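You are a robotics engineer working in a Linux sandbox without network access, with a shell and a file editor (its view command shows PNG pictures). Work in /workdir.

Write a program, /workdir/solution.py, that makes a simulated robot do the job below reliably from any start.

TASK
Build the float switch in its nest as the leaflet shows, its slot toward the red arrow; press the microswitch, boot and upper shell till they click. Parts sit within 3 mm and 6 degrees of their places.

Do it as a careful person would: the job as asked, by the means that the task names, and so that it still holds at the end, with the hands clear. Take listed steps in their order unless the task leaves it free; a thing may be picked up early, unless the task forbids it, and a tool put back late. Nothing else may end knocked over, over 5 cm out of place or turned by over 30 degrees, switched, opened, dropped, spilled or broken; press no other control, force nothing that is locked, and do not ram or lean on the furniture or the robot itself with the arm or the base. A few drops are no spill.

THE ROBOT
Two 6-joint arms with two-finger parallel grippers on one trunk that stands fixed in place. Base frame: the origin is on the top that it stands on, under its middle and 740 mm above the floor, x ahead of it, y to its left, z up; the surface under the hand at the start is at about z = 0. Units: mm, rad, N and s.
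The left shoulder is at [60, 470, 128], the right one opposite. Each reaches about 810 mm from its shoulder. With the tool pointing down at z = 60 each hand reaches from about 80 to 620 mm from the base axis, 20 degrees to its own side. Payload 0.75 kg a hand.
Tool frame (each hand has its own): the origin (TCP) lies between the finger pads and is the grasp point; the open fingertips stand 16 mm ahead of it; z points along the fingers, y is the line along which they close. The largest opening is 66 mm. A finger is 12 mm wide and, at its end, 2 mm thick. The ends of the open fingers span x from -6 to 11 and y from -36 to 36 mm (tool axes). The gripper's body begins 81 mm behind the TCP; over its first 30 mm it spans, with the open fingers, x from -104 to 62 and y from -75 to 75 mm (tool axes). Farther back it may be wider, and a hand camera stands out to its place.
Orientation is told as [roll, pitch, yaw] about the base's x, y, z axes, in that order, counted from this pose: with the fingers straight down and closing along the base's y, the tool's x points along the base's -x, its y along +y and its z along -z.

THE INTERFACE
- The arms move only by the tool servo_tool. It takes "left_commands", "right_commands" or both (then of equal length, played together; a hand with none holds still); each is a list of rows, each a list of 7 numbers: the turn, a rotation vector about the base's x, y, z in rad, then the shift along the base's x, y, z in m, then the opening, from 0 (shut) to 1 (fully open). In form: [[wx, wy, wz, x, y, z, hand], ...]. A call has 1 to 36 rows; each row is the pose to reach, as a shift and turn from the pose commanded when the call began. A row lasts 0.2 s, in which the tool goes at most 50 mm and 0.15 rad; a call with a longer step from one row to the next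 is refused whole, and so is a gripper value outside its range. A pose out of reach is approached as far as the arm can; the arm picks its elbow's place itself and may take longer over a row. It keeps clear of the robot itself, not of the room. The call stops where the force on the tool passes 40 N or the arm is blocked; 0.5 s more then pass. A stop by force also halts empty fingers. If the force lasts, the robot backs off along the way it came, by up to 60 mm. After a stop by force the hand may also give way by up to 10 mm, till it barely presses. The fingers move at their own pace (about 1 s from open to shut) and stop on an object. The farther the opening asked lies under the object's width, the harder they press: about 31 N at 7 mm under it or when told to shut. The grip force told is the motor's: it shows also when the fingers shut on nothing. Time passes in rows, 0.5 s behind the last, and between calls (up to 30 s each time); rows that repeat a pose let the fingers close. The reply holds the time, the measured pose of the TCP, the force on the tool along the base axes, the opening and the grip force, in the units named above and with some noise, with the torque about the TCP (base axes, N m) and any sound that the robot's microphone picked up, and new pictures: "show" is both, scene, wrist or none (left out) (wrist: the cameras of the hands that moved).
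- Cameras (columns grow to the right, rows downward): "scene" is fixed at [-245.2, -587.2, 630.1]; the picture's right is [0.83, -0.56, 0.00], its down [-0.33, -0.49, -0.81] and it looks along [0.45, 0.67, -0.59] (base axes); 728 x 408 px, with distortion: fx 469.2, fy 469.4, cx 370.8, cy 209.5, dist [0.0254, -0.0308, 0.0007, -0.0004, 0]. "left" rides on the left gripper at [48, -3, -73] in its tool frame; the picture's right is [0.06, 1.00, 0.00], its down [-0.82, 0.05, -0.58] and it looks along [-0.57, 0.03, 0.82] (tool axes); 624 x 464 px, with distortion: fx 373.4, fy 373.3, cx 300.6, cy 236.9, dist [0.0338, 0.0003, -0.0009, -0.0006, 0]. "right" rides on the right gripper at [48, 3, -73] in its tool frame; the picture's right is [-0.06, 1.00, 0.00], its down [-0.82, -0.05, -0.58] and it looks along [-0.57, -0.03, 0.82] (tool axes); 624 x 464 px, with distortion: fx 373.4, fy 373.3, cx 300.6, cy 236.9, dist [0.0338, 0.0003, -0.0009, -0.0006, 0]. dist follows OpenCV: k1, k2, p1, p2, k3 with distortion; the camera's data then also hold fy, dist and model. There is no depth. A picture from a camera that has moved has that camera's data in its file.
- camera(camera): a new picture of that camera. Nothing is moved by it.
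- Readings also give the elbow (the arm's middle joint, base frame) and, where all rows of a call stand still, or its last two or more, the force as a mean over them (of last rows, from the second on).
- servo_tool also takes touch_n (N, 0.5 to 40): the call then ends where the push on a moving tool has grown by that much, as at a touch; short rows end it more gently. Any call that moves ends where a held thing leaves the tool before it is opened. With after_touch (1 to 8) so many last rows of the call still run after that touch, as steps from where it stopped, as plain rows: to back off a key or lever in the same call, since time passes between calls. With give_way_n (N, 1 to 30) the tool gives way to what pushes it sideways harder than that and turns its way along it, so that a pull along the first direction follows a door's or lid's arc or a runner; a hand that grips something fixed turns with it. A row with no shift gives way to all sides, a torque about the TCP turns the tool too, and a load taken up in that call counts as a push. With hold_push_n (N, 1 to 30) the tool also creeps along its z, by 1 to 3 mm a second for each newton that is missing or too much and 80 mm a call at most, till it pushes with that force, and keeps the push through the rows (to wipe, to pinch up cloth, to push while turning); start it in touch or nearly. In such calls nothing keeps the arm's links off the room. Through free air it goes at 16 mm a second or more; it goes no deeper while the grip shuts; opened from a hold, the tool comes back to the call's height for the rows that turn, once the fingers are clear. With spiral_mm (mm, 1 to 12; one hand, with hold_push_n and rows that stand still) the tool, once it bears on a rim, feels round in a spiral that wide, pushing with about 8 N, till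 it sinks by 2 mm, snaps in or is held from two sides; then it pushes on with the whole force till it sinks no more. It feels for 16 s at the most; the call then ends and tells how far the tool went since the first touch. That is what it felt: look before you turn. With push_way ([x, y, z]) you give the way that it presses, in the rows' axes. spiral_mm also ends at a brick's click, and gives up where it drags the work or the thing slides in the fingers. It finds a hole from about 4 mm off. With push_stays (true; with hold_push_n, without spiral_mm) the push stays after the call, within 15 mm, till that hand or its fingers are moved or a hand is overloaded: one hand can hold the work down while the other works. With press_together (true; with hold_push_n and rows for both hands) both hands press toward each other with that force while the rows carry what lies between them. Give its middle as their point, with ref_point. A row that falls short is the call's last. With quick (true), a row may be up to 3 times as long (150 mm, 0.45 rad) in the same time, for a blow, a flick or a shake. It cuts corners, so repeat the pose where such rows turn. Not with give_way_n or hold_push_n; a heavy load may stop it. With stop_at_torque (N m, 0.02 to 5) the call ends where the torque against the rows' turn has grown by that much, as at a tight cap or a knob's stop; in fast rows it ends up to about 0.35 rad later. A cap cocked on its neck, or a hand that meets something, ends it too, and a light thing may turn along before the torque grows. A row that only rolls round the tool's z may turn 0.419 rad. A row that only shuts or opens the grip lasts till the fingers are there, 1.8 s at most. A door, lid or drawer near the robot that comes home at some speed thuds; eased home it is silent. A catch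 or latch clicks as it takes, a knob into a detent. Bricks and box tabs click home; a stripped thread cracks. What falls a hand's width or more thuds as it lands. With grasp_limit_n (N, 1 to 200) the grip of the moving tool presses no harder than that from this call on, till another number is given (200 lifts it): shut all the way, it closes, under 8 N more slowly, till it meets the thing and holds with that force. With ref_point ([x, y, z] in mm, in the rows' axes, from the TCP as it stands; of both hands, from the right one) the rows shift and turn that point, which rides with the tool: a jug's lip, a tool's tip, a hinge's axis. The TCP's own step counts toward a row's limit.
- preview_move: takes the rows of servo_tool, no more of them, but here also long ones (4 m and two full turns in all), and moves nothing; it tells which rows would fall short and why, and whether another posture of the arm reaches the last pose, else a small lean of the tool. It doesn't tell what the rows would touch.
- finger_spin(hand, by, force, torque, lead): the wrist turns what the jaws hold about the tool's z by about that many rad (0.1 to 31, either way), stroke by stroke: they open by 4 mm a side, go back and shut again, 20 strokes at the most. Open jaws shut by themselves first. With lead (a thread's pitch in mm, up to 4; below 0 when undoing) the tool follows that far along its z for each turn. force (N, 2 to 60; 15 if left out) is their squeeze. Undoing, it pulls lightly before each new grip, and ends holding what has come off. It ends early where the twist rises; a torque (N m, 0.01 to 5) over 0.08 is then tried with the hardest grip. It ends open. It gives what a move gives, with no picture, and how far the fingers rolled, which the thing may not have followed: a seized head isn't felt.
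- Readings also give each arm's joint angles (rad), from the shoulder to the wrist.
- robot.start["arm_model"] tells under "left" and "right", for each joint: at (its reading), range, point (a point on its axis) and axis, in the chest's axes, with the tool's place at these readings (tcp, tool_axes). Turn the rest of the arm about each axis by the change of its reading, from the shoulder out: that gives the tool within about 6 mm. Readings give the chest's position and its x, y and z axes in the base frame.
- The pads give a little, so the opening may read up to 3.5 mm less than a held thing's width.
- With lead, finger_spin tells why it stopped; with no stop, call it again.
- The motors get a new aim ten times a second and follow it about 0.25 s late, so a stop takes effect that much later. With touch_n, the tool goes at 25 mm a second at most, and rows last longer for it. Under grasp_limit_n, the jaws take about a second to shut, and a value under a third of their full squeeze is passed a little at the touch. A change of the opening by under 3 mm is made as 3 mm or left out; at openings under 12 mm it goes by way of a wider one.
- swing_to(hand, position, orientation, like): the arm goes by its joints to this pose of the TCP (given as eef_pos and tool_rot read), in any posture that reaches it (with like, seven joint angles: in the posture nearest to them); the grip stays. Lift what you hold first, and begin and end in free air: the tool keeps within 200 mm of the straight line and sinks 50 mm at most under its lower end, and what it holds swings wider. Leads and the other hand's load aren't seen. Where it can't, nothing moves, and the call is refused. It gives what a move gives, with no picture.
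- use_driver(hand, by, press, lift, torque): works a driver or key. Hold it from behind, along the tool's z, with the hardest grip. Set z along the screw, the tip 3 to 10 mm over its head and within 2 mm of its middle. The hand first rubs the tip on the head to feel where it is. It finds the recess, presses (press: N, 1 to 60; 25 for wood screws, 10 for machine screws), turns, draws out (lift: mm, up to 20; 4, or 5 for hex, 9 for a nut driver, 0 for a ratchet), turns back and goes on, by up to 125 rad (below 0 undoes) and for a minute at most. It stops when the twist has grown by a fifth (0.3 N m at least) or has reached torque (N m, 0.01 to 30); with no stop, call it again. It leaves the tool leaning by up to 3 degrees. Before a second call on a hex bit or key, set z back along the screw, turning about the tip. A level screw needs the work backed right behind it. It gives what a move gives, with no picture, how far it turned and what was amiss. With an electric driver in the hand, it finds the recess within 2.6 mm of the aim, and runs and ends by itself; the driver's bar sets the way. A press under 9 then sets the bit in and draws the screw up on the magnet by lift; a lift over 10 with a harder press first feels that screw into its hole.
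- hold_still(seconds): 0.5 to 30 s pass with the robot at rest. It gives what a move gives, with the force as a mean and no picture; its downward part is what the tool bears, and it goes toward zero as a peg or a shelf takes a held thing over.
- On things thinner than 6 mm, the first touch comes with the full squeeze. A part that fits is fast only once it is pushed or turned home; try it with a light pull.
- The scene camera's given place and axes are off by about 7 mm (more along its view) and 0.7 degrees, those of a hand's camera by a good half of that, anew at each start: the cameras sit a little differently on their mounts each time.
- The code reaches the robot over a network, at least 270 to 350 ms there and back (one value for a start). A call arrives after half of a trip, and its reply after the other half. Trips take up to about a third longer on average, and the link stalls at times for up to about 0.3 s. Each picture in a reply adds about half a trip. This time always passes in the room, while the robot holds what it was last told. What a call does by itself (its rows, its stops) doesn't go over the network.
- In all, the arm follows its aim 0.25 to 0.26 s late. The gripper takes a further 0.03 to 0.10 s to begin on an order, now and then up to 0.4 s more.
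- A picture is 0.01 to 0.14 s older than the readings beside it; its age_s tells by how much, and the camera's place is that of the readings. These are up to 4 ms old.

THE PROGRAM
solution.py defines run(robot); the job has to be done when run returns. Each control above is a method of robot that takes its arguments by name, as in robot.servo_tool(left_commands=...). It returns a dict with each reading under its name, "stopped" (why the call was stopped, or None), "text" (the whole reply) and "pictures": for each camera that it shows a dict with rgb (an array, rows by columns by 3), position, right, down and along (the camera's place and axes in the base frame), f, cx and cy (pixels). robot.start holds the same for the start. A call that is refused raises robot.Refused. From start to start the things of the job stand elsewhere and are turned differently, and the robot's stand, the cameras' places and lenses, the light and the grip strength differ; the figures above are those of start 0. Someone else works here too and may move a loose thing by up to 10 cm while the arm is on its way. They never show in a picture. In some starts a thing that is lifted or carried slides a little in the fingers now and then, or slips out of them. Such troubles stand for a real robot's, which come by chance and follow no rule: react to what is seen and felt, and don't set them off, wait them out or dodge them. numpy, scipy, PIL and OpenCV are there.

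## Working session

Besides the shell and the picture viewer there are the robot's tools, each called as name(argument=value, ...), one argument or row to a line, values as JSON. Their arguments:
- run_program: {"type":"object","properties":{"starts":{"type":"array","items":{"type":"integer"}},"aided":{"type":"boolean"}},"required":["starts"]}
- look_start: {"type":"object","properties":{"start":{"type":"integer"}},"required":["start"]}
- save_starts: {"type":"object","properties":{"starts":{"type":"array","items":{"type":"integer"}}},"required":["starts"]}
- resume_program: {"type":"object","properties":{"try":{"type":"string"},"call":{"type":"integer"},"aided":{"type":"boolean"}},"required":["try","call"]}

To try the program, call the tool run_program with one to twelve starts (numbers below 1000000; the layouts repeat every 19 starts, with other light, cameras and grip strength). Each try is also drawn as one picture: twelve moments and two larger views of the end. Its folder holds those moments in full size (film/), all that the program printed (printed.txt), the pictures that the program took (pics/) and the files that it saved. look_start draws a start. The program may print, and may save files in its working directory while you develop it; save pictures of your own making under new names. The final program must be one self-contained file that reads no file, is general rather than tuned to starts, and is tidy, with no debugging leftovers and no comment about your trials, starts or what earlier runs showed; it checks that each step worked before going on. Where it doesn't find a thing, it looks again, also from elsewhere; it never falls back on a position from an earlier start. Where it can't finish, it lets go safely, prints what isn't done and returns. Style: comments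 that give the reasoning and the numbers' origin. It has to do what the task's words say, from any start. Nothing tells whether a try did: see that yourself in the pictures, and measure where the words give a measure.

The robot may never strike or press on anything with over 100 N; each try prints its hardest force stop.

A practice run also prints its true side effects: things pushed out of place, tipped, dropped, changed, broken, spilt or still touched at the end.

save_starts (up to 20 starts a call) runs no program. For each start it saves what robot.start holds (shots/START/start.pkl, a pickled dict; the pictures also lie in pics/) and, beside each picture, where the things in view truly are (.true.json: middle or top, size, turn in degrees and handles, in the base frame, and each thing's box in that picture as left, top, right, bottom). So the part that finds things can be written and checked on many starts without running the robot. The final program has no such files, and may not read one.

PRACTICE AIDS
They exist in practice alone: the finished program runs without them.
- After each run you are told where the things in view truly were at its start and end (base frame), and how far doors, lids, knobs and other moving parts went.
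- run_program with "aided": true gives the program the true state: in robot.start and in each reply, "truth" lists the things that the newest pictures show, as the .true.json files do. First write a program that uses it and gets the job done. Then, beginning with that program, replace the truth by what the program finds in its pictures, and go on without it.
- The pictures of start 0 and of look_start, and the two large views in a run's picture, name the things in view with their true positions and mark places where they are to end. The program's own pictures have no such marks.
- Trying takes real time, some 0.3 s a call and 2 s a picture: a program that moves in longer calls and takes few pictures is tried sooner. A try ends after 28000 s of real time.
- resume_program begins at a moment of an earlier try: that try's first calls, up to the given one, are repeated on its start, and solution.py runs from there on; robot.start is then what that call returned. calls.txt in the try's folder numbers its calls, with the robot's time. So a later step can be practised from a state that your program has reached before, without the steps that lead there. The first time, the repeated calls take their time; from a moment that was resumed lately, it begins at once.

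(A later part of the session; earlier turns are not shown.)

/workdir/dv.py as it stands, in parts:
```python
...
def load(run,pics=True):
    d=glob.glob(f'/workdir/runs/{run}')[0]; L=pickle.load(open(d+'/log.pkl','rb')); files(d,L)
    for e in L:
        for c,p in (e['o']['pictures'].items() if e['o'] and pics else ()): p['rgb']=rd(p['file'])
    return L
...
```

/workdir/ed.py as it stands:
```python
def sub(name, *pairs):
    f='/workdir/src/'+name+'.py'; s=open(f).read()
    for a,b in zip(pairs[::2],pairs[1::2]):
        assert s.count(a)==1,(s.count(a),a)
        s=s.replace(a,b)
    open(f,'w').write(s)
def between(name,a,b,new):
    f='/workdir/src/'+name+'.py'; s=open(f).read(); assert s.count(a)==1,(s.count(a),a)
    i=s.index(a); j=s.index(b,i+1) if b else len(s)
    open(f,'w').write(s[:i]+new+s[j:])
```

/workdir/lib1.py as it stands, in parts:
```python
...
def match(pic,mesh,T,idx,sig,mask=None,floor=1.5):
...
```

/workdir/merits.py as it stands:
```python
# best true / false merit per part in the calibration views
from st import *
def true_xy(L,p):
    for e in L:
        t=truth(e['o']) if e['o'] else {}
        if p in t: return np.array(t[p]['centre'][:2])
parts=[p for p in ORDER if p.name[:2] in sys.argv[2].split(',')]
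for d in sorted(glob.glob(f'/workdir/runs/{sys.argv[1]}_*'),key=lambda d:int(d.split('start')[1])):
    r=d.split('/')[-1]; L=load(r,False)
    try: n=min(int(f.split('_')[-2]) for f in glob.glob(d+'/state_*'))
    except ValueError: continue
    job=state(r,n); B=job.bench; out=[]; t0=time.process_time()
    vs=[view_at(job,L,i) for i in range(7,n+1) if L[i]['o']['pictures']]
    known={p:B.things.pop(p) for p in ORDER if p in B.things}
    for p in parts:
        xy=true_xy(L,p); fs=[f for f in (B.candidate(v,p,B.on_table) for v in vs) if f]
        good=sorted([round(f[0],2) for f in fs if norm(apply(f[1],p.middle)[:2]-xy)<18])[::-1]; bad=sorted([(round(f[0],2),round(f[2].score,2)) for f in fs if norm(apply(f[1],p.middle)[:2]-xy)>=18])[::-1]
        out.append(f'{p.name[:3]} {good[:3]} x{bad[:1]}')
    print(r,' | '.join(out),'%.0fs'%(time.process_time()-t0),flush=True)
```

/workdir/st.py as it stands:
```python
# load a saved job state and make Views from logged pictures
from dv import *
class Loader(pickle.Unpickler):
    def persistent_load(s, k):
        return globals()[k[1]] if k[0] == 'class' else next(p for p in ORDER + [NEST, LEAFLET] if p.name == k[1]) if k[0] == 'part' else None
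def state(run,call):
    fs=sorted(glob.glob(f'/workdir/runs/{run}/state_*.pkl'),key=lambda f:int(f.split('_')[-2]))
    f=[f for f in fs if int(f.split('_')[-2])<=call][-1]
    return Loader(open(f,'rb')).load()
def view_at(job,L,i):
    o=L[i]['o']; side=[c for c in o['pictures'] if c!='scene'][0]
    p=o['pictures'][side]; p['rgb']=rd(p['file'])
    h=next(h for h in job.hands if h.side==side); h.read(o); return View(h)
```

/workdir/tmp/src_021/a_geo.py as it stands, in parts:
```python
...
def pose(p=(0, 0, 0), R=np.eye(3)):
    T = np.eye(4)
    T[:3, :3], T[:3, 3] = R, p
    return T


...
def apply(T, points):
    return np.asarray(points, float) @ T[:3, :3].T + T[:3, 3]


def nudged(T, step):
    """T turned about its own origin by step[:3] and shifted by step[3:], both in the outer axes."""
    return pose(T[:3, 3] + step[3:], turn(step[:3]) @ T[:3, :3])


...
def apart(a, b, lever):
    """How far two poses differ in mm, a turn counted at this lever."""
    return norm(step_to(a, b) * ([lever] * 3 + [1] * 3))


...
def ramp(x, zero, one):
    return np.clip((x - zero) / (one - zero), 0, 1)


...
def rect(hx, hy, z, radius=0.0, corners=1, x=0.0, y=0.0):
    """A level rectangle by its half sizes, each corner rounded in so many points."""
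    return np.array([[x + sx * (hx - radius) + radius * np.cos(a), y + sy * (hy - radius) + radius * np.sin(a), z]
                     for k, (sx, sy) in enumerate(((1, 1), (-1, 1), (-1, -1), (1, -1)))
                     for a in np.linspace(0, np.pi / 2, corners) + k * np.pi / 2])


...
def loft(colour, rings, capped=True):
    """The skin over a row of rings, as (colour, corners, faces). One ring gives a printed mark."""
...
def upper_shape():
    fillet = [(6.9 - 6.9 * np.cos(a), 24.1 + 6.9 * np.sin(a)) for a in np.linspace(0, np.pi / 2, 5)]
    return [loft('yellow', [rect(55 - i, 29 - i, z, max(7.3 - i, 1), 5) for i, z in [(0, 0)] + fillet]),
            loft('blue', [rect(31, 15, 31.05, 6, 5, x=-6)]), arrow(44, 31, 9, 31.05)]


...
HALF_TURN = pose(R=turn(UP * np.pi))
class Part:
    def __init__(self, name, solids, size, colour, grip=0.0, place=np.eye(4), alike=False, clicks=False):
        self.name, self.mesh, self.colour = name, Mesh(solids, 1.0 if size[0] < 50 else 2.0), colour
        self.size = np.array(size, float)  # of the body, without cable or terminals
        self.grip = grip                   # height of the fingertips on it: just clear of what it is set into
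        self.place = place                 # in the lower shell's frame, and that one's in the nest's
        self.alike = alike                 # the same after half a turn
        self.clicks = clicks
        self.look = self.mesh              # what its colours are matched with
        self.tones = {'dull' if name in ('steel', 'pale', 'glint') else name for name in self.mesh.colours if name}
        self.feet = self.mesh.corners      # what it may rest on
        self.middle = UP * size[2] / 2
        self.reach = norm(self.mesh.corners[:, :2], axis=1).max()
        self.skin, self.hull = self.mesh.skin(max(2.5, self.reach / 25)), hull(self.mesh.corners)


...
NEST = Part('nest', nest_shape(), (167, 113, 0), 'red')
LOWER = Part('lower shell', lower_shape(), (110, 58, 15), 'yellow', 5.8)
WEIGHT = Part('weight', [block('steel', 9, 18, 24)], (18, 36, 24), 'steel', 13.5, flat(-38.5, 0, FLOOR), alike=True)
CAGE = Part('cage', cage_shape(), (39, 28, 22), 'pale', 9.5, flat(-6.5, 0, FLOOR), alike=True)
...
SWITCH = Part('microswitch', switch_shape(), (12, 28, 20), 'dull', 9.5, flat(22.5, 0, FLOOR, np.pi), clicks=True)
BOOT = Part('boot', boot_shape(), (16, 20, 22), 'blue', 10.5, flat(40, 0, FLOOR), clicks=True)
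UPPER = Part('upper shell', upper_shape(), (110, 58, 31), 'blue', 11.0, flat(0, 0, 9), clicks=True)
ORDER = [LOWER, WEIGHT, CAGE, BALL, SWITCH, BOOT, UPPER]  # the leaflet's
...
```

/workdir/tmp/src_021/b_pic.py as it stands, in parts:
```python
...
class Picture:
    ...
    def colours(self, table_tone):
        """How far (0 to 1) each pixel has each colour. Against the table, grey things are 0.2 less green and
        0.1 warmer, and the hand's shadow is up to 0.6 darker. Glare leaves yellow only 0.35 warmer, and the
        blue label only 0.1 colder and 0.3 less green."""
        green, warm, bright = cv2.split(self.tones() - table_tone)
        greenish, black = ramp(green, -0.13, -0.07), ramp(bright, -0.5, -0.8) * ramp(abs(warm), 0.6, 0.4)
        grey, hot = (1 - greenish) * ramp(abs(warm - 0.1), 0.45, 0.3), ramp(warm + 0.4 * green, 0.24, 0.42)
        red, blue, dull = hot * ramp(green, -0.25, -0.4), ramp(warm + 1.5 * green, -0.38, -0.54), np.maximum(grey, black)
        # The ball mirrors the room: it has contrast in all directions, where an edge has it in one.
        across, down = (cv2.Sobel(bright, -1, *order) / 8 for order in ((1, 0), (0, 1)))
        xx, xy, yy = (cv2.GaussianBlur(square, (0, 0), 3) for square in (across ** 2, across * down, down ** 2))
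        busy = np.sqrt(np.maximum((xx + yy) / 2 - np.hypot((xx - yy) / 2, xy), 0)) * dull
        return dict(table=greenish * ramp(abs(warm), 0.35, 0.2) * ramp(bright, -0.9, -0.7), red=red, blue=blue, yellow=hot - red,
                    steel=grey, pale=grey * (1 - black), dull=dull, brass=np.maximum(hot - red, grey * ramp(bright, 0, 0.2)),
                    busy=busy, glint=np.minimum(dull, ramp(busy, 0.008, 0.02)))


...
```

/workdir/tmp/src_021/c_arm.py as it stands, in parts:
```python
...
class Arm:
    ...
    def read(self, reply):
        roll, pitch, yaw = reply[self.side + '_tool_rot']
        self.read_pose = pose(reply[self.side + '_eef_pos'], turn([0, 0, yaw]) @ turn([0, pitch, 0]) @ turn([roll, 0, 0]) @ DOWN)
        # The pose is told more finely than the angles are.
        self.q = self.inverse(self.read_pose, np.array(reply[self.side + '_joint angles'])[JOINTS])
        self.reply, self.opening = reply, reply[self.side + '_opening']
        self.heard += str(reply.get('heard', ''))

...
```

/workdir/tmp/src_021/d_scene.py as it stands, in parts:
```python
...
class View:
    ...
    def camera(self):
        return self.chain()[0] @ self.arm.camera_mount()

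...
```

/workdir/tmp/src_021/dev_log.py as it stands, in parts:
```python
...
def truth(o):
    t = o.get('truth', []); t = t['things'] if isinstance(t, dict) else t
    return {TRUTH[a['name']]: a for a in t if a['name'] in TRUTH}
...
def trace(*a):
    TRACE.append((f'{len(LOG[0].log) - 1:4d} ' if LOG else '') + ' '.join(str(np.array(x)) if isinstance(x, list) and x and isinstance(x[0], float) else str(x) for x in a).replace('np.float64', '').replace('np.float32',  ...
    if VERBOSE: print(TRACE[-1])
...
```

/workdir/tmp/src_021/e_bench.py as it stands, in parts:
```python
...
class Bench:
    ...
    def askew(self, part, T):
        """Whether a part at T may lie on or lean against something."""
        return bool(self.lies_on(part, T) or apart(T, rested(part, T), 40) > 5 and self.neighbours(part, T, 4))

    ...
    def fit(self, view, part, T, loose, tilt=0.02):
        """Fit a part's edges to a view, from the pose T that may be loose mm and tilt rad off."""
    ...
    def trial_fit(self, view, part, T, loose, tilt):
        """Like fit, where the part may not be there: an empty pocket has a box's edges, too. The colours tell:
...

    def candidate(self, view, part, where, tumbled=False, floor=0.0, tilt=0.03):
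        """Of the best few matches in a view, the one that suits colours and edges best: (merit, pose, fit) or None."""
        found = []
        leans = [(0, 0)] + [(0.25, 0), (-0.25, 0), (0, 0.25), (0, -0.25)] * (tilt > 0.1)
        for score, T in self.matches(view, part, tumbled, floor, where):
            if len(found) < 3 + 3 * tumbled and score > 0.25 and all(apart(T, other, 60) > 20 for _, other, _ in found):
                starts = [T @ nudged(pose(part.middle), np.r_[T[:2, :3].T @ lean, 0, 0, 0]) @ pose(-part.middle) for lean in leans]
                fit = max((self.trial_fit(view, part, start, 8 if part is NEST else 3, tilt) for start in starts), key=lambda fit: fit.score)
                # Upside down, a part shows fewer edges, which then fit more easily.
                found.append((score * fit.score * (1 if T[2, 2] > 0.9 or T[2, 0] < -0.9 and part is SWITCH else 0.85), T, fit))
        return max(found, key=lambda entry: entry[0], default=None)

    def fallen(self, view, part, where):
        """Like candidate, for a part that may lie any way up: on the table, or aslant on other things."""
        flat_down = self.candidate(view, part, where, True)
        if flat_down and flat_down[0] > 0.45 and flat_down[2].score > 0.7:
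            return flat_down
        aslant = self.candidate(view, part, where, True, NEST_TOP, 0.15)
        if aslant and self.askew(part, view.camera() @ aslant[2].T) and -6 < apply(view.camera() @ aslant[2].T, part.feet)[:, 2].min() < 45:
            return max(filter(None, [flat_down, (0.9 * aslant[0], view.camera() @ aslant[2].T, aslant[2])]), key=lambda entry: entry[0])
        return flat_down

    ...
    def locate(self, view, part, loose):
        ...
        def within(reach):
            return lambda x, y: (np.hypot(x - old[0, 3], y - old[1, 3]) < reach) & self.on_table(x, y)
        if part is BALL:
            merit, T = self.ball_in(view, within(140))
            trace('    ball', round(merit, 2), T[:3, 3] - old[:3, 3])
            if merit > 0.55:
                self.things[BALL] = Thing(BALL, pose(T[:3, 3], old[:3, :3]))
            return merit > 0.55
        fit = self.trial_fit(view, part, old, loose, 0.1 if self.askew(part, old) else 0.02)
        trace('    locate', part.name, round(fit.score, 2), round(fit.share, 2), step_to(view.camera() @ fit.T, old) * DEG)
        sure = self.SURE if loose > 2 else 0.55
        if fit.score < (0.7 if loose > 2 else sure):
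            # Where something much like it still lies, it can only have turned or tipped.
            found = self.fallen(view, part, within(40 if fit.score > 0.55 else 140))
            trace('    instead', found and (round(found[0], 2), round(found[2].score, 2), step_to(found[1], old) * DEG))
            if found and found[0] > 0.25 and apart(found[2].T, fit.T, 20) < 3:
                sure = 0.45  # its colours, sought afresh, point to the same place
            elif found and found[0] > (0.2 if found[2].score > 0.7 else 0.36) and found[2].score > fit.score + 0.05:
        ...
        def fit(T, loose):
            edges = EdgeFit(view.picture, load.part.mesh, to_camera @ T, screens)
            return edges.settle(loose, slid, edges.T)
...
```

View /workdir/tmp/a.png

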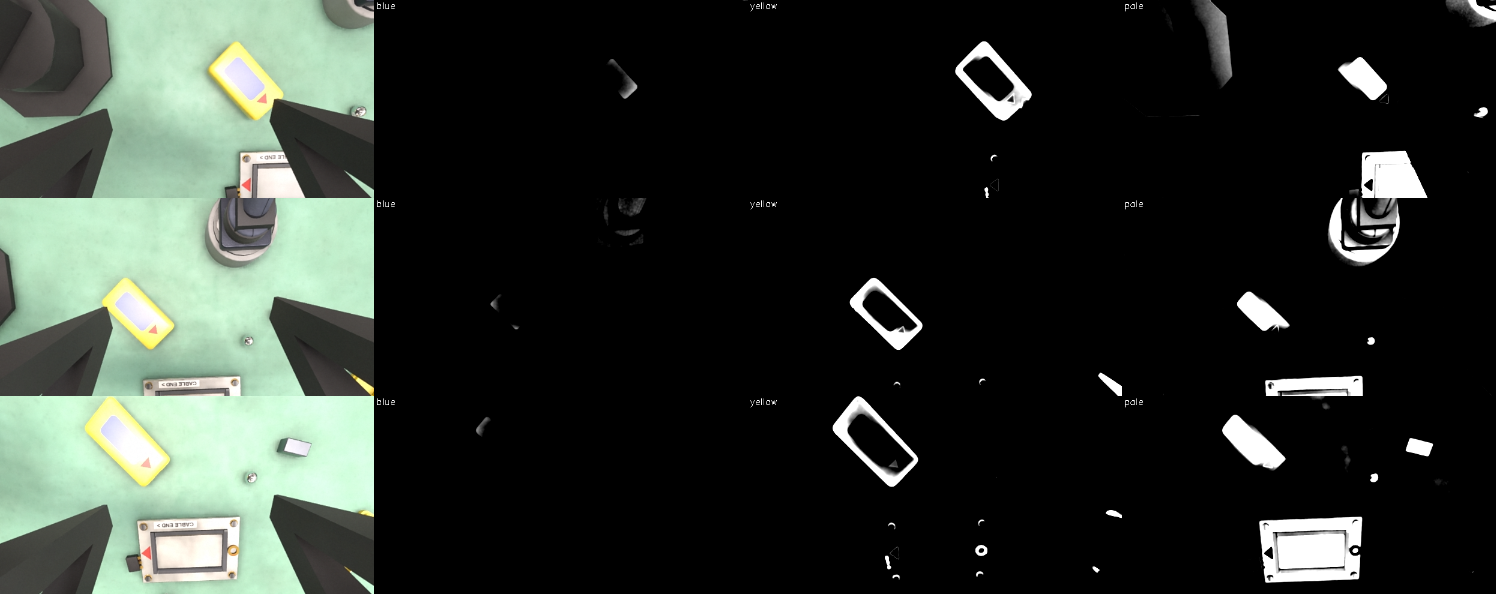

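```bash
cd /workdir && cat ed.py && python - <<E
from ed import *
sub('a_geo',"loft('blue', [rect(31, 15, 31.05, 6, 5, x=-6)])","loft('label', [rect(31, 15, 31.05, 6, 5, x=-6)])",
 "(110, 58, 31), 'blue', 11.0","(110, 58, 31), 'yellow', 11.0")
sub('b_pic',"""        0.1 warmer, and the hand's shadow is up to 0.6 darker. Glare leaves yellow only 0.35 warmer, and the
        blue label only 0.1 colder and 0.3 less green.\"\"\"""","""        0.1 warmer, and the hand's shadow is up to 0.6 darker. Glare leaves yellow only 0.35 warmer and blue
        only 0.1 colder and 0.3 less green; the upper shell's blue label it may turn quite white.\"\"\"""",
"""        return dict(table=greenish * ramp(abs(warm), 0.35, 0.2) * ramp(bright, -0.9, -0.7), red=red, blue=blue, yellow=hot - red,
                    steel=grey, pale=grey * (1 - black), dull=dull, brass=np.maximum(hot - red, grey * ramp(bright, 0, 0.2)),
                    busy=busy, glint=np.minimum(dull, ramp(busy, 0.008, 0.02)))""",
"""        table, white = greenish * ramp(abs(warm), 0.35, 0.2) * ramp(bright, -0.9, -0.7), grey * ramp(bright, -0.1, 0.1)
        return dict(table=table, red=red, blue=blue, yellow=hot - red, steel=grey, pale=grey * (1 - black), dull=dull,
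                    brass=np.maximum(hot - red, grey * ramp(bright, 0, 0.2)), label=np.maximum(blue, white),
                    busy=busy, glint=np.minimum(dull, ramp(busy, 0.008, 0.02)))""")
E
cat > flip.py <<E
# right vs half-turned fit of the shells in views that show them
from st import *
for d in sorted(glob.glob(f'/workdir/runs/{sys.argv[1]}_*'),key=lambda d:int(d.split('start')[1])):
    r=d.split('/')[-1]; L=load(r,False); out=[]
    for part in (LOWER,UPPER):
        for e in L:
            if e['tag']=='pick '+part.name and e['o'] and e['o']['pictures'] and e.get('fits') and e['o'][list(e['o']['pictures'])[0]+'_grip_force']<5:
                n,T,s=max(e['fits'],key=lambda f:f[2])
                if n!=part.name: continue
                job=state(r,e['i']); v=view_at(job,L,e['i']); W=v.camera()@T
                a,b=(job.bench.fit(v,part,X,3) for X in (W,W@HALF_TURN))
                out.append('%s %.2f/%.2f'%(part.name[0],a.score,b.score))
    print(r,*out,flush=True)
E
(python merits.py 021 up,lo > tmp/m21.txt; python merits.py 019 up,lo > tmp/m19.txt) & python flip.py 021; python flip.py 019; wait; cat tmp/m21.txt tmp/m19.txt
```

```text
def sub(name, *pairs):
    f='/workdir/src/'+name+'.py'; s=open(f).read()
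    for a,b in zip(pairs[::2],pairs[1::2]):
        assert s.count(a)==1,(s.count(a),a)
        s=s.replace(a,b)
    open(f,'w').write(s)
def between(name,a,b,new):
    f='/workdir/src/'+name+'.py'; s=open(f).read(); assert s.count(a)==1,(s.count(a),a)
    i=s.index(a); j=s.index(b,i+1) if b else len(s)
    open(f,'w').write(s[:i]+new+s[j:])
021_start35 l 0.82/0.62 l 0.78/0.58 l 0.76/0.55 u 0.96/0.83 u 0.94/0.80 u 0.90/0.75
021_start36 l 0.79/0.62 l 0.79/0.60 l 0.77/0.56 l 0.77/0.60 l 0.76/0.57 l 0.75/0.56 u 0.99/0.86 u 0.97/0.86 u 0.93/0.82
021_start37 l 0.73/0.57 l 0.70/0.53 l 0.67/0.49 u 0.98/0.86 u 0.97/0.85 u 0.93/0.81
021_start38 l 0.81/0.60 l 0.81/0.57 l 0.76/0.53 u 0.98/0.85 u 0.97/0.83 u 0.95/0.80
021_start39 l 0.80/0.60 l 0.82/0.59 l 0.79/0.56 u 0.98/0.84 u 0.97/0.83 u 0.96/0.81
021_start40 l 0.73/0.57 l 0.69/0.54 l 0.68/0.50 u 0.98/0.87 u 0.96/0.86 u 0.88/0.79
021_start41 l 0.85/0.65 l 0.85/0.64 l 0.82/0.60 u 0.99/0.87 u 0.99/0.86 u 0.98/0.84 u 0.94/0.84 u 0.94/0.84 u 0.92/0.82
021_start42 l 0.72/0.55 l 0.70/0.52 l 0.71/0.52 u 0.99/0.87 u 0.98/0.86 u 0.97/0.83 u 0.95/0.85 u 0.94/0.84 u 0.91/0.81
021_start43 l 0.82/0.63 l 0.81/0.62 l 0.78/0.56 u 0.98/0.84 u 0.97/0.82 u 0.95/0.80
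021_start44 l 0.78/0.61 l 0.78/0.57 l 0.78/0.57 u 0.94/0.84 u 0.93/0.83 u 0.90/0.80
021_start45 l 0.75/0.59 l 0.74/0.57 l 0.73/0.55 u 0.99/0.91 u 0.97/0.90 u 0.92/0.84
021_start46 l 0.71/0.53 l 0.71/0.53 l 0.72/0.52 l 0.73/0.55 l 0.72/0.51 l 0.71/0.49 u 0.99/0.87 u 0.96/0.84 u 0.94/0.81
019_start20 l 0.73/0.56 l 0.70/0.50 l 0.70/0.48 u 0.97/0.83 u 0.94/0.80 u 0.89/0.77
019_start22 l 0.69/0.55 l 0.70/0.53 l 0.66/0.49 u 0.99/0.86 u 0.99/0.85 u 0.98/0.85 u 0.95/0.85 u 0.93/0.82 u 0.91/0.82
019_start23 l 0.76/0.55 l 0.74/0.52 l 0.72/0.50 u 0.99/0.87 u 0.98/0.87 u 0.97/0.86 u 0.95/0.85 u 0.94/0.84 u 0.93/0.83
019_start24 l 0.75/0.59 l 0.70/0.52 l 0.68/0.49 u 0.98/0.85 u 0.97/0.82 u 0.95/0.80
019_start25 l 0.68/0.53 l 0.67/0.49 l 0.64/0.47 u 0.94/0.84 u 0.93/0.83 u 0.92/0.82
019_start26 l 0.81/0.63 l 0.78/0.58 l 0.76/0.55 u 0.99/0.86 u 0.97/0.84 u 0.93/0.81
019_start27 l 0.74/0.54 l 0.70/0.47 l 0.73/0.53 l 0.74/0.56 l 0.71/0.52 l 0.72/0.50 u 0.99/0.88 u 0.97/0.87 u 0.95/0.84
019_start29 l 0.73/0.57 l 0.69/0.52 l 0.68/0.49 u 0.99/0.86 u 0.97/0.83 u 0.95/0.79
019_start31 l 0.74/0.61 l 0.71/0.54 l 0.68/0.49 u 0.98/0.87 u 0.94/0.83 u 0.91/0.81
019_start32 l 0.75/0.57 l 0.73/0.52 l 0.73/0.52 u 0.99/0.87 u 0.99/0.86 u 0.99/0.85 u 0.94/0.84 u 0.93/0.84 u 0.92/0.82
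019_start33 l 0.64/0.48 l 0.63/0.50 l 0.63/0.48 u 0.99/0.86 u 0.98/0.85 u 0.99/0.85 u 0.93/0.83 u 0.92/0.82 u 0.89/0.79 u 0.97/0.83 u 0.96/0.82 u 0.92/0.78
019_start34 l 0.67/0.52 l 0.58/0.44 l 0.58/0.43 u 0.99/0.84 u 0.97/0.83 u 0.95/0.80
021_start35 low [np.float64(0.58), np.float64(0.57), np.float64(0.55)] x[(np.float64(0.12), np.float64(0.33))] | upp [np.float64(0.73), np.float64(0.73), np.float64(0.71)] x[] 20s
021_start36 low [np.float64(0.64), np.float64(0.62), np.float64(0.56)] x[(np.float64(0.12), np.float64(0.48))] | upp [np.float64(0.81), np.float64(0.73), np.float64(0.68)] x[] 17s
021_start37 low [np.float64(0.66), np.float64(0.65), np.float64(0.57)] x[(np.float64(0.11), np.float64(0.4))] | upp [np.float64(0.69), np.float64(0.65), np.float64(0.64)] x[] 14s
021_start38 low [np.float64(0.63), np.float64(0.61), np.float64(0.56)] x[(np.float64(0.14), np.float64(0.27))] | upp [np.float64(0.78), np.float64(0.71), np.float64(0.65)] x[(np.float64(0.26), np.float64(0.85))] 11s
021_start39 low [np.float64(0.6), np.float64(0.52), np.float64(0.49)] x[(np.float64(0.12), np.float64(0.3))] | upp [np.float64(0.77), np.float64(0.75), np.float64(0.67)] x[] 15s
021_start40 low [np.float64(0.56), np.float64(0.56), np.float64(0.53)] x[(np.float64(0.08), np.float64(0.26))] | upp [np.float64(0.81), np.float64(0.77), np.float64(0.72)] x[] 14s
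021_start41 low [np.float64(0.52), np.float64(0.5), np.float64(0.5)] x[(np.float64(0.11), np.float64(0.35))] | upp [np.float64(0.66), np.float64(0.63), np.float64(0.62)] x[] 14s
021_start42 low [np.float64(0.56), np.float64(0.56), np.float64(0.51)] x[(np.float64(0.13), np.float64(0.46))] | upp [np.float64(0.72), np.float64(0.66), np.float64(0.62)] x[] 10s
021_start43 low [np.float64(0.7), np.float64(0.65), np.float64(0.64)] x[(np.float64(0.19), np.float64(0.36))] | upp [np.float64(0.74), np.float64(0.73), np.float64(0.72)] x[(np.float64(0.31), np.float64(0.92))] 16s
021_start44 low [np.float64(0.64), np.float64(0.62), np.float64(0.61)] x[(np.float64(0.21), np.float64(0.38))] | upp [np.float64(0.75), np.float64(0.72), np.float64(0.71)] x[] 20s
021_start45 low [np.float64(0.66), np.float64(0.6), np.float64(0.59)] x[(np.float64(0.13), np.float64(0.51))] | upp [np.float64(0.61), np.float64(0.58), np.float64(0.48)] x[(np.float64(0.26), np.float64(0.82))] 14s
021_start46 low [np.float64(0.61), np.float64(0.59), np.float64(0.58)] x[(np.float64(0.13), np.float64(0.33))] | upp [np.float64(0.81), np.float64(0.76), np.float64(0.65)] x[] 12s
019_start20 low [np.float64(0.56), np.float64(0.56), np.float64(0.53)] x[(np.float64(0.14), np.float64(0.43))] | upp [np.float64(0.75), np.float64(0.71), np.float64(0.68)] x[] 14s
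019_start22 low [np.float64(0.59), np.float64(0.54), np.float64(0.54)] x[(np.float64(0.12), np.float64(0.34))] | upp [np.float64(0.8), np.float64(0.8), np.float64(0.71)] x[] 15s
019_start23 low [np.float64(0.66), np.float64(0.59), np.float64(0.59)] x[(np.float64(0.14), np.float64(0.47))] | upp [np.float64(0.74), np.float64(0.74), np.float64(0.68)] x[] 11s
019_start24 low [np.float64(0.74), np.float64(0.59), np.float64(0.54)] x[(np.float64(0.18), np.float64(0.33))] | upp [np.float64(0.74), np.float64(0.74), np.float64(0.73)] x[(np.float64(0.3), np.float64(0.93))] 16s
019_start25 low [np.float64(0.58), np.float64(0.54), np.float64(0.51)] x[(np.float64(0.21), np.float64(0.37))] | upp [np.float64(0.77), np.float64(0.74), np.float64(0.71)] x[] 20s
019_start26 low [np.float64(0.68), np.float64(0.67), np.float64(0.64)] x[(np.float64(0.09), np.float64(0.28))] | upp [np.float64(0.79), np.float64(0.77), np.float64(0.65)] x[(np.float64(0.26), np.float64(0.78))] 14s
019_start27 low [np.float64(0.67), np.float64(0.61), np.float64(0.61)] x[(np.float64(0.12), np.float64(0.3))] | upp [np.float64(0.85), np.float64(0.8), np.float64(0.68)] x[] 11s
019_start29 low [np.float64(0.69), np.float64(0.62), np.float64(0.61)] x[(np.float64(0.13), np.float64(0.4))] | upp [np.float64(0.77), np.float64(0.75), np.float64(0.74)] x[(np.float64(0.34), np.float64(0.8))] 16s
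019_start31 low [np.float64(0.6), np.float64(0.57), np.float64(0.56)] x[(np.float64(0.11), np.float64(0.29))] | upp [np.float64(0.77), np.float64(0.75), np.float64(0.74)] x[] 13s
019_start32 low [np.float64(0.61), np.float64(0.61), np.float64(0.57)] x[(np.float64(0.09), np.float64(0.31))] | upp [np.float64(0.81), np.float64(0.72), np.float64(0.71)] x[] 16s
019_start33 low [np.float64(0.57), np.float64(0.56), np.float64(0.54)] x[(np.float64(0.12), np.float64(0.36))] | upp [np.float64(0.76), np.float64(0.74), np.float64(0.65)] x[] 14s
019_start34 low [np.float64(0.58), np.float64(0.56), np.float64(0.56)] x[(np.float64(0.13), np.float64(0.36))] | upp [np.float64(0.76), np.float64(0.74), np.float64(0.74)] x[(np.float64(0.23), np.float64(0.84))] 17s
```

```bash
cd /workdir && cat > tumb.py <<E
# fallen() on every view in which the truth has a part tipped over (and a few upright cages), against the true height of its middle
from st import *
import re
rows=[]
for d in sorted(sum((glob.glob(f'/workdir/runs/{n}_*') for n in sys.argv[1].split(',')),[])):
    r=d.split('/')[-1]
    try: t=open(d+'/trace.txt').read().split('\n')
    except Exception: continue
    L=load(r,False)
    for k,l in enumerate(t):
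        m=re.match(r' *(\d+) +locate (\w+( shell)?)',l)
        if not m: continue
        i=int(m[1]); part=next(p for p in ORDER if p.name==m[2]); tr=truth(L[i]['o']).get(part)
        if not tr or part in (LOWER,UPPER): continue
        odd=tr['tilt']>10 and not(part is SWITCH and tr['tilt']==90 and tr['centre'][2]==6)
        if not(odd or 'instead' in t[k+1] or part is CAGE and i%3==0): continue
        try: job=state(r,i)
        except Exception as e: continue
        v=view_at(job,L,i); B=job.bench; c=np.array(tr['centre'])
        for p,a in truth(L[i]['o']).items():
            if p in B.things and (p is part or norm(apply(B.things[p].pose,p.middle)[:2]-a['centre'][:2])>20): del B.things[p]
        f=B.fallen(v,part,lambda x,y:np.hypot(x-c[0],y-c[1])<50)
        if f:
            W=v.camera()@f[2].T; tilt=np.degrees(np.arccos(W[2,2])); z=apply(f[1],part.middle)[2]
            ok=abs(z-c[2])<2.1 and (abs(tilt-tr['tilt'])<15 or part is WEIGHT)
            print(r,i,part.name,'ok ' if ok else 'BAD',round(f[0],2),round(f[2].score,2),'tilt',round(tilt),tr['tilt'],'z',round(z),c[2],flush=True)
        else: print(r,i,part.name,'none',flush=True)
E
(timeout 550 python tumb.py 014,021 > tmp/t_old1.txt &  timeout 550 python tumb.py 019 > tmp/t_old2.txt; wait); cat tmp/t_old?.txt | wc -l; grep -v ' ok ' tmp/t_old?.txt; grep -v 'tilt [0-9] 0' tmp/t_old?.txt | grep ' ok '
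```

```text
170
tmp/t_old1.txt:014_start11 105 cage none
tmp/t_old1.txt:014_start17 76 weight BAD 0.43 0.7 tilt 89 90 z 18 9.0
tmp/t_old1.txt:021_start36 88 weight none
tmp/t_old1.txt:021_start36 89 weight none
tmp/t_old1.txt:021_start36 90 weight none
tmp/t_old1.txt:021_start42 95 cage none
tmp/t_old1.txt:021_start42 99 cage none
tmp/t_old1.txt:021_start42 100 cage none
tmp/t_old1.txt:021_start42 102 cage BAD 0.61 0.91 tilt 89 0 z 19 11.0
tmp/t_old2.txt:019_start23 81 cage none
tmp/t_old2.txt:019_start27 119 cage none
tmp/t_old2.txt:019_start33 102 weight BAD 0.2 0.24 tilt 90 180 z 18 12.0
tmp/t_old2.txt:019_start33 104 weight none
tmp/t_old2.txt:019_start33 105 weight none
tmp/t_old2.txt:019_start33 107 weight none
tmp/t_old2.txt:019_start33 108 weight BAD 0.3 0.64 tilt 89 180 z 18 12.0
tmp/t_old2.txt:019_start33 109 weight none
tmp/t_old2.txt:019_start33 111 weight BAD 0.3 0.44 tilt 92 180 z 18 12.0
tmp/t_old2.txt:019_start33 113 weight BAD 0.32 0.62 tilt 89 180 z 18 12.0
tmp/t_old2.txt:019_start33 115 weight none
tmp/t_old2.txt:019_start33 119 weight BAD 0.32 0.65 tilt 89 180 z 18 12.0
tmp/t_old2.txt:019_start33 120 weight none
tmp/t_old2.txt:019_start33 122 weight BAD 0.3 0.45 tilt 92 180 z 18 12.0
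tmp/t_old2.txt:019_start33 124 weight BAD 0.28 0.63 tilt 92 180 z 18 12.0
tmp/t_old2.txt:019_start33 126 weight none
tmp/t_old2.txt:019_start33 130 weight BAD 0.31 0.65 tilt 91 180 z 18 12.0
tmp/t_old2.txt:019_start33 131 weight none
tmp/t_old2.txt:019_start33 135 weight BAD 0.32 0.62 tilt 89 180 z 18 12.0
tmp/t_old2.txt:019_start33 137 weight none
tmp/t_old2.txt:019_start33 139 weight BAD 0.32 0.46 tilt 92 180 z 18 12.0
tmp/t_old2.txt:019_start33 141 weight BAD 0.32 0.61 tilt 92 180 z 18 12.0
tmp/t_old2.txt:019_start33 142 weight BAD 0.0 0.0 tilt 90 180 z 18 12.0
tmp/t_old1.txt:014_start17 77 weight ok  0.7 0.85 tilt 90 90 z 9 9.0
tmp/t_old1.txt:014_start17 78 weight ok  0.68 0.86 tilt 90 90 z 9 9.0
tmp/t_old1.txt:014_start17 79 weight ok  0.6 0.78 tilt 90 90 z 9 9.0
tmp/t_old1.txt:014_start17 80 weight ok  0.56 0.75 tilt 90 90 z 9 9.0
tmp/t_old1.txt:014_start17 89 weight ok  0.7 0.86 tilt 90 90 z 9 9.0
tmp/t_old1.txt:014_start17 90 weight ok  0.61 0.75 tilt 91 90 z 9 9.0
tmp/t_old1.txt:014_start17 91 weight ok  0.62 0.76 tilt 90 90 z 9 9.0
tmp/t_old1.txt:014_start17 92 weight ok  0.71 0.87 tilt 90 90 z 9 9.0
tmp/t_old1.txt:014_start30 136 microswitch ok  0.7 0.91 tilt 90 90 z 6 6.0
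tmp/t_old1.txt:014_start5 67 weight ok  0.58 0.73 tilt 90 90 z 9 9.0
tmp/t_old1.txt:014_start5 68 weight ok  0.7 0.83 tilt 89 90 z 9 9.0
tmp/t_old1.txt:014_start5 69 weight ok  0.62 0.74 tilt 90 90 z 9 9.0
tmp/t_old1.txt:014_start5 70 weight ok  0.61 0.74 tilt 90 90 z 9 9.0
tmp/t_old1.txt:014_start5 79 weight ok  0.71 0.84 tilt 90 90 z 9 9.0
tmp/t_old1.txt:014_start5 80 weight ok  0.72 0.86 tilt 91 90 z 9 9.0
tmp/t_old1.txt:014_start5 81 weight ok  0.65 0.78 tilt 89 90 z 9 9.0
tmp/t_old1.txt:014_start5 82 weight ok  0.67 0.8 tilt 90 90 z 9 9.0
tmp/t_old1.txt:014_start5 92 weight ok  0.72 0.73 tilt 1 180 z 12 12.0
tmp/t_old1.txt:014_start5 93 weight ok  0.76 0.77 tilt 1 180 z 12 12.0
tmp/t_old1.txt:014_start5 94 weight ok  0.65 0.65 tilt 1 180 z 12 12.0
tmp/t_old1.txt:014_start5 95 weight ok  0.65 0.65 tilt 1 180 z 12 12.0
tmp/t_old1.txt:021_start36 107 weight ok  0.93 0.95 tilt 3 180 z 12 12.0
tmp/t_old1.txt:021_start36 108 weight ok  0.9 0.92 tilt 5 180 z 12 12.0
tmp/t_old1.txt:021_start36 109 weight ok  0.68 0.75 tilt 1 180 z 12 12.0
tmp/t_old1.txt:021_start36 118 weight ok  0.45 0.62 tilt 0 180 z 12 12.0
tmp/t_old1.txt:021_start36 119 weight ok  0.69 0.72 tilt 0 180 z 12 12.0
tmp/t_old1.txt:021_start36 120 weight ok  0.53 0.62 tilt 1 180 z 12 12.0
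tmp/t_old1.txt:021_start36 121 weight ok  0.51 0.63 tilt 1 180 z 12 12.0
tmp/t_old1.txt:021_start43 110 microswitch ok  0.46 0.78 tilt 90 90 z 6 6.0
tmp/t_old2.txt:019_start20 99 microswitch ok  0.49 0.69 tilt 89 90 z 6 6.0
tmp/t_old2.txt:019_start33 72 weight ok  0.45 0.61 tilt 90 90 z 9 9.0
tmp/t_old2.txt:019_start33 73 weight ok  0.64 0.79 tilt 92 90 z 9 9.0
tmp/t_old2.txt:019_start33 75 weight ok  0.55 0.67 tilt 90 90 z 9 9.0
tmp/t_old2.txt:019_start33 76 weight ok  0.48 0.59 tilt 90 90 z 9 9.0
tmp/t_old2.txt:019_start33 77 weight ok  0.46 0.57 tilt 90 90 z 9 9.0
tmp/t_old2.txt:019_start33 88 weight ok  0.55 0.71 tilt 90 90 z 9 9.0
tmp/t_old2.txt:019_start33 90 weight ok  0.63 0.77 tilt 90 90 z 9 9.0
tmp/t_old2.txt:019_start33 91 weight ok  0.59 0.72 tilt 89 90 z 9 9.0
tmp/t_old2.txt:019_start33 92 weight ok  0.55 0.68 tilt 90 90 z 9 9.0
tmp/t_old2.txt:019_start33 117 weight ok  0.65 0.85 tilt 1 180 z 12 12.0
tmp/t_old2.txt:019_start33 128 weight ok  0.65 0.86 tilt 1 180 z 12 12.0
tmp/t_old2.txt:019_start33 133 weight ok  0.66 0.89 tilt 1 180 z 12 12.0
tmp/t_old2.txt:019_start33 160 weight ok  0.73 0.74 tilt 1 180 z 12 12.0
tmp/t_old2.txt:019_start33 161 weight ok  0.69 0.7 tilt 1 180 z 12 12.0
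tmp/t_old2.txt:019_start33 162 weight ok  0.69 0.7 tilt 0 180 z 12 12.0
```

```bash
cd /workdir && python - <<E
from ed import *
between('e_bench','    def candidate(','    def fallen(','''    def candidate(self, view, part, where, tumbled=False, floor=0.0, tilt=0.03):
        """Of the best few matches in a view, the one that suits colours and edges best: (merit, pose, fit) or None."""
        found, matches = [], self.matches(view, part, tumbled, floor, where)
        leans = [(0, 0)] + [(0.25, 0), (-0.25, 0), (0, 0.25), (0, -0.25)] * (tilt > 0.1)
        for score, T in matches:
            if len(found) < 3 + 3 * tumbled and score > 0.25 and all(apart(T, other, 60) > 20 for _, other, _ in found):
                starts = [T @ nudged(pose(part.middle), np.r_[T[:2, :3].T @ lean, 0, 0, 0]) @ pose(-part.middle) for lean in leans]
                fits = [self.trial_fit(view, part, start, 8 if part is NEST else 3, tilt) for start in starts]
                fit = max(fits, key=lambda fit: fit.score)
                # Tipped over, a part shows fewer edges, which then fit more easily: it needs a lead in its colours, too.
                usual = T[2, 2] > 0.9 or T[2, 0] < -0.9 and part is SWITCH
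                found.append((score * fit.score * (1 if usual else 0.85 * score / matches[0][0]), T, fit))
        return max(found, key=lambda entry: entry[0], default=None)

''')
sub('e_bench',"""        trace('    locate', part.name""","""        if part in (LOWER, UPPER) and loose > 2:
            # The wrong way round, a shell's outline still fits, but of all its edges 7 to 20 % fewer do.
            turned = self.trial_fit(view, part, old @ HALF_TURN, loose, tilt)
            fit = turned if turned.score > fit.score + 0.04 else fit
        trace('    locate', part.name""",
"""        fit = self.trial_fit(view, part, old, loose, 0.1 if self.askew(part, old) else 0.02)
""","""        tilt = 0.1 if self.askew(part, old) else 0.02
        fit = self.trial_fit(view, part, old, loose, tilt)
""")
E
(timeout 550 python tumb.py 014,021 > tmp/t_new1.txt &  timeout 550 python tumb.py 019 > tmp/t_new2.txt; wait); diff tmp/t_old1.txt tmp/t_new1.txt; diff tmp/t_old2.txt tmp/t_new2.txt
```

```text
73c73
< 021_start42 102 cage BAD 0.61 0.91 tilt 89 0 z 19 11.0
---
> 021_start42 102 cage ok  0.57 0.63 tilt 0 0 z 11 11.0
42c42
< 019_start33 75 weight ok  0.55 0.67 tilt 90 90 z 9 9.0
---
> 019_start33 75 weight ok  0.54 0.67 tilt 90 90 z 9 9.0
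45c45
< 019_start33 88 weight ok  0.55 0.71 tilt 90 90 z 9 9.0
---
> 019_start33 88 weight ok  0.53 0.71 tilt 90 90 z 9 9.0
65c65
< 019_start33 130 weight BAD 0.31 0.65 tilt 91 180 z 18 12.0
---
> 019_start33 130 weight BAD 0.3 0.55 tilt 91 180 z 18 12.0
```

```bash
cd /workdir && grep -h "ball in cage" runs/019_*/trace.txt runs/021_*/trace.txt | awk '{print $5}' | sort -n | head -5 | tr '\n' ' '; echo; grep -h "in place" runs/019_*/trace.txt runs/021_*/trace.txt | sed 's/lower shell/lower/' | awk '{print $5,$4}' | sort -n | head -8 | tr '\n' ' '; echo; awk 'length>130 && !/trace\(/ {print FILENAME": "FNR": "length}' src/[a-h]_*.py; grep -c "" src/[a-h]_*.py; python - <<E
import pickle,glob
L=pickle.load(open('/workdir/runs/021_start36/log.pkl','rb'))
print(L[45]['o']['text'][:900]); print(L[45]['o'].keys())
E
```

```text
0.044 0.046 0.047 0.048 0.048 
0.33 weight 0.43 weight 0.45 weight 0.46 weight 0.46 weight 0.47 weight 0.49 weight 0.5 weight 
src/a_geo.py: 213: 134
src/b_pic.py: 150: 140
src/c_arm.py: 56: 135
src/e_bench.py: 100: 131
src/e_bench.py: 114: 140
src/e_bench.py: 115: 136
src/e_bench.py: 264: 136
src/e_bench.py: 291: 145
src/f_plan.py: 13: 133
src/f_plan.py: 181: 139
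src/f_plan.py: 182: 131
src/f_plan.py: 189: 149
src/f_plan.py: 215: 142
src/g_hand.py: 20: 134
src/g_hand.py: 31: 134
src/g_hand.py: 44: 135
src/g_hand.py: 69: 142
src/g_hand.py: 249: 141
src/h_job.py: 52: 142
src/h_job.py: 66: 134
src/h_job.py: 82: 136
src/a_geo.py:294
src/b_pic.py:227
src/c_arm.py:199
src/d_scene.py:106
src/e_bench.py:311
src/f_plan.py:215
src/g_hand.py:287
src/h_job.py:193
clock: 179.6
left_eef_pos: [239.7, 123.6, 77.1]
left_tool_rot: [-0.038, 0.058, -0.539]
left_force: [1.7, -1.5, 0.7]
left_torque: [0.1, 0.1, 0.01]
left_opening: 42.0
left_grip_force: 0.1
left_joint angles: [1.059, 0.229, 0.0, 1.791, 0.07, 1.155, 0.492]
left_elbow: [122.0, 360.0, 407.1]
right_eef_pos: [239.5, -360.2, 280.9]
right_tool_rot: [0.028, 0.033, -0.005]
right_force: [0.3, -0.3, 0.5]
right_torque: [0.02, -0.03, -0.02]
right_opening: 66.0
right_grip_force: 0.0
right_joint angles: [0.511, -0.464, 0.0, 1.841, 0.042, 1.78, 0.524]
right_elbow: [-10.9, -510.1, 423.0]
left joints allow a turn about the tool's z of: [3.491, -2.443]
chest position: [-0.1, -0.0, 128.0]
chest axes: [[1.0, 0.0, 0.0], [0.0, 1.0, 0.0], [0.0, 0.0, 1.0]]
stopped in row 13 (left hand): the held thing left the tool; the commanded pose is now the measured one
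dict_keys(['stopped', 'text', 'clock', 'left_eef_pos', 'left_tool_rot', 'left_force', 'left_torque', 'left_opening', 'left_grip_force', 'left_joint angles', 'left_elbow', 'right_eef_pos', 'right_tool_rot', 'right_force', 'right_torque', 'right_opening', 'right_grip_force', 'right_joint angles', 'right_elbow', "left joints allow a turn about the tool's z of", 'chest position', 'chest axes', 'stopped in row 13 (left hand)', 'truth', 'pictures'])
```

```bash
cd /workdir && grep -B3 -A6 "in place weight 0.33" runs/019_*/trace.txt runs/021_*/trace.txt | cut -c1-170; grep -h "in place" runs/019_*/trace.txt runs/021_*/trace.txt | sed 's/lower shell/lower/' | awk '{print $4,$5}' | sort | awk '{a[$1]=a[$1]" "$2} END {for (k in a) print k, a[k]}'; grep -h "    load" runs/019_*/trace.txt runs/021_*/trace.txt | grep -c "NOT SEEN";  grep "NOT SEEN" runs/019_*/trace.txt runs/021_*/trace.txt | head -30
```

```text
runs/019_start33/trace.txt- 141     in place weight 0.59 0.0 [ 0.  -0.  -0.4 -1.4  0.3 -0.3]
runs/019_start33/trace.txt- 141     locate weight 0.6 1.0 [ 0.3 -0.1  0.  -0.1  0.1  0. ]
runs/019_start33/trace.txt- 141     instead None
runs/019_start33/trace.txt: 142     in place weight 0.33 0.23 [-0.  -0.1 -0.7 -0.   1.1  0.6]
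runs/019_start33/trace.txt- 142     locate weight 0.24 1.0 [  8.8  -4.3  -4.4  -8.5 -10.4   9. ]
runs/019_start33/trace.txt- 142     instead None
runs/019_start33/trace.txt- 159   found weight 0.75 0.83 [392.1  60.9   0. ] [0. 0. 1.] [0.2] []
runs/019_start33/trace.txt- 159 MOVE weight left into nest tilt 0 cost 2.8 at [393.4  59.9   0. ]
runs/019_start33/trace.txt- 160     locate weight 0.75 1.0 [ 0.2  0.6 -0.6 -1.  -1.2  0.4]
runs/019_start33/trace.txt- 160    off [ -0.    0.1  -0.9  -0.9  -1.8 -48.8]
weight  0.33 0.43 0.45 0.46 0.46 0.47 0.49 0.5 0.59 0.59 0.63 0.63 0.65 0.7 0.7 0.71 0.72 0.73 0.73 0.74 0.74 0.74 0.74 0.74 0.75 0.75 0.75 0.76 0.77 0.77 0.77 0.78 0.78 0.79 0.79 0.8 0.8 0.8 0.8 0.81
lower  0.61 0.63 0.64 0.67 0.67 0.68 0.69 0.69 0.69 0.7 0.7 0.7 0.72 0.73 0.74 0.75 0.75 0.76 0.77 0.77 0.78 0.79 0.81 0.83
cage  0.66 0.77 0.77 0.78 0.78 0.79 0.79 0.79 0.79 0.81 0.81 0.81 0.81 0.81 0.81 0.82 0.83 0.83 0.83 0.83 0.84 0.84 0.84 0.84 0.87
12
runs/019_start23/trace.txt: 118     load NOT SEEN 0.31 0.57
runs/019_start23/trace.txt: 119     load NOT SEEN 0.33 0.57
runs/019_start25/trace.txt: 116     load NOT SEEN 0.5 0.54
runs/019_start27/trace.txt: 145     load NOT SEEN 0.48 0.59
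runs/019_start32/trace.txt: 116     load NOT SEEN 0.49 0.51
runs/021_start35/trace.txt:  44     load NOT SEEN 0.37 0.53
runs/021_start37/trace.txt:  96     load NOT SEEN 0.4 0.51
runs/021_start39/trace.txt: 108     load NOT SEEN 0.49 0.53
runs/021_start40/trace.txt:  96     load NOT SEEN 0.48 0.55
runs/021_start42/trace.txt: 147     load NOT SEEN 0.41 0.55
runs/021_start42/trace.txt: 148     load NOT SEEN 0.36 0.56
runs/021_start42/trace.txt: 159     load NOT SEEN 0.39 0.51
```

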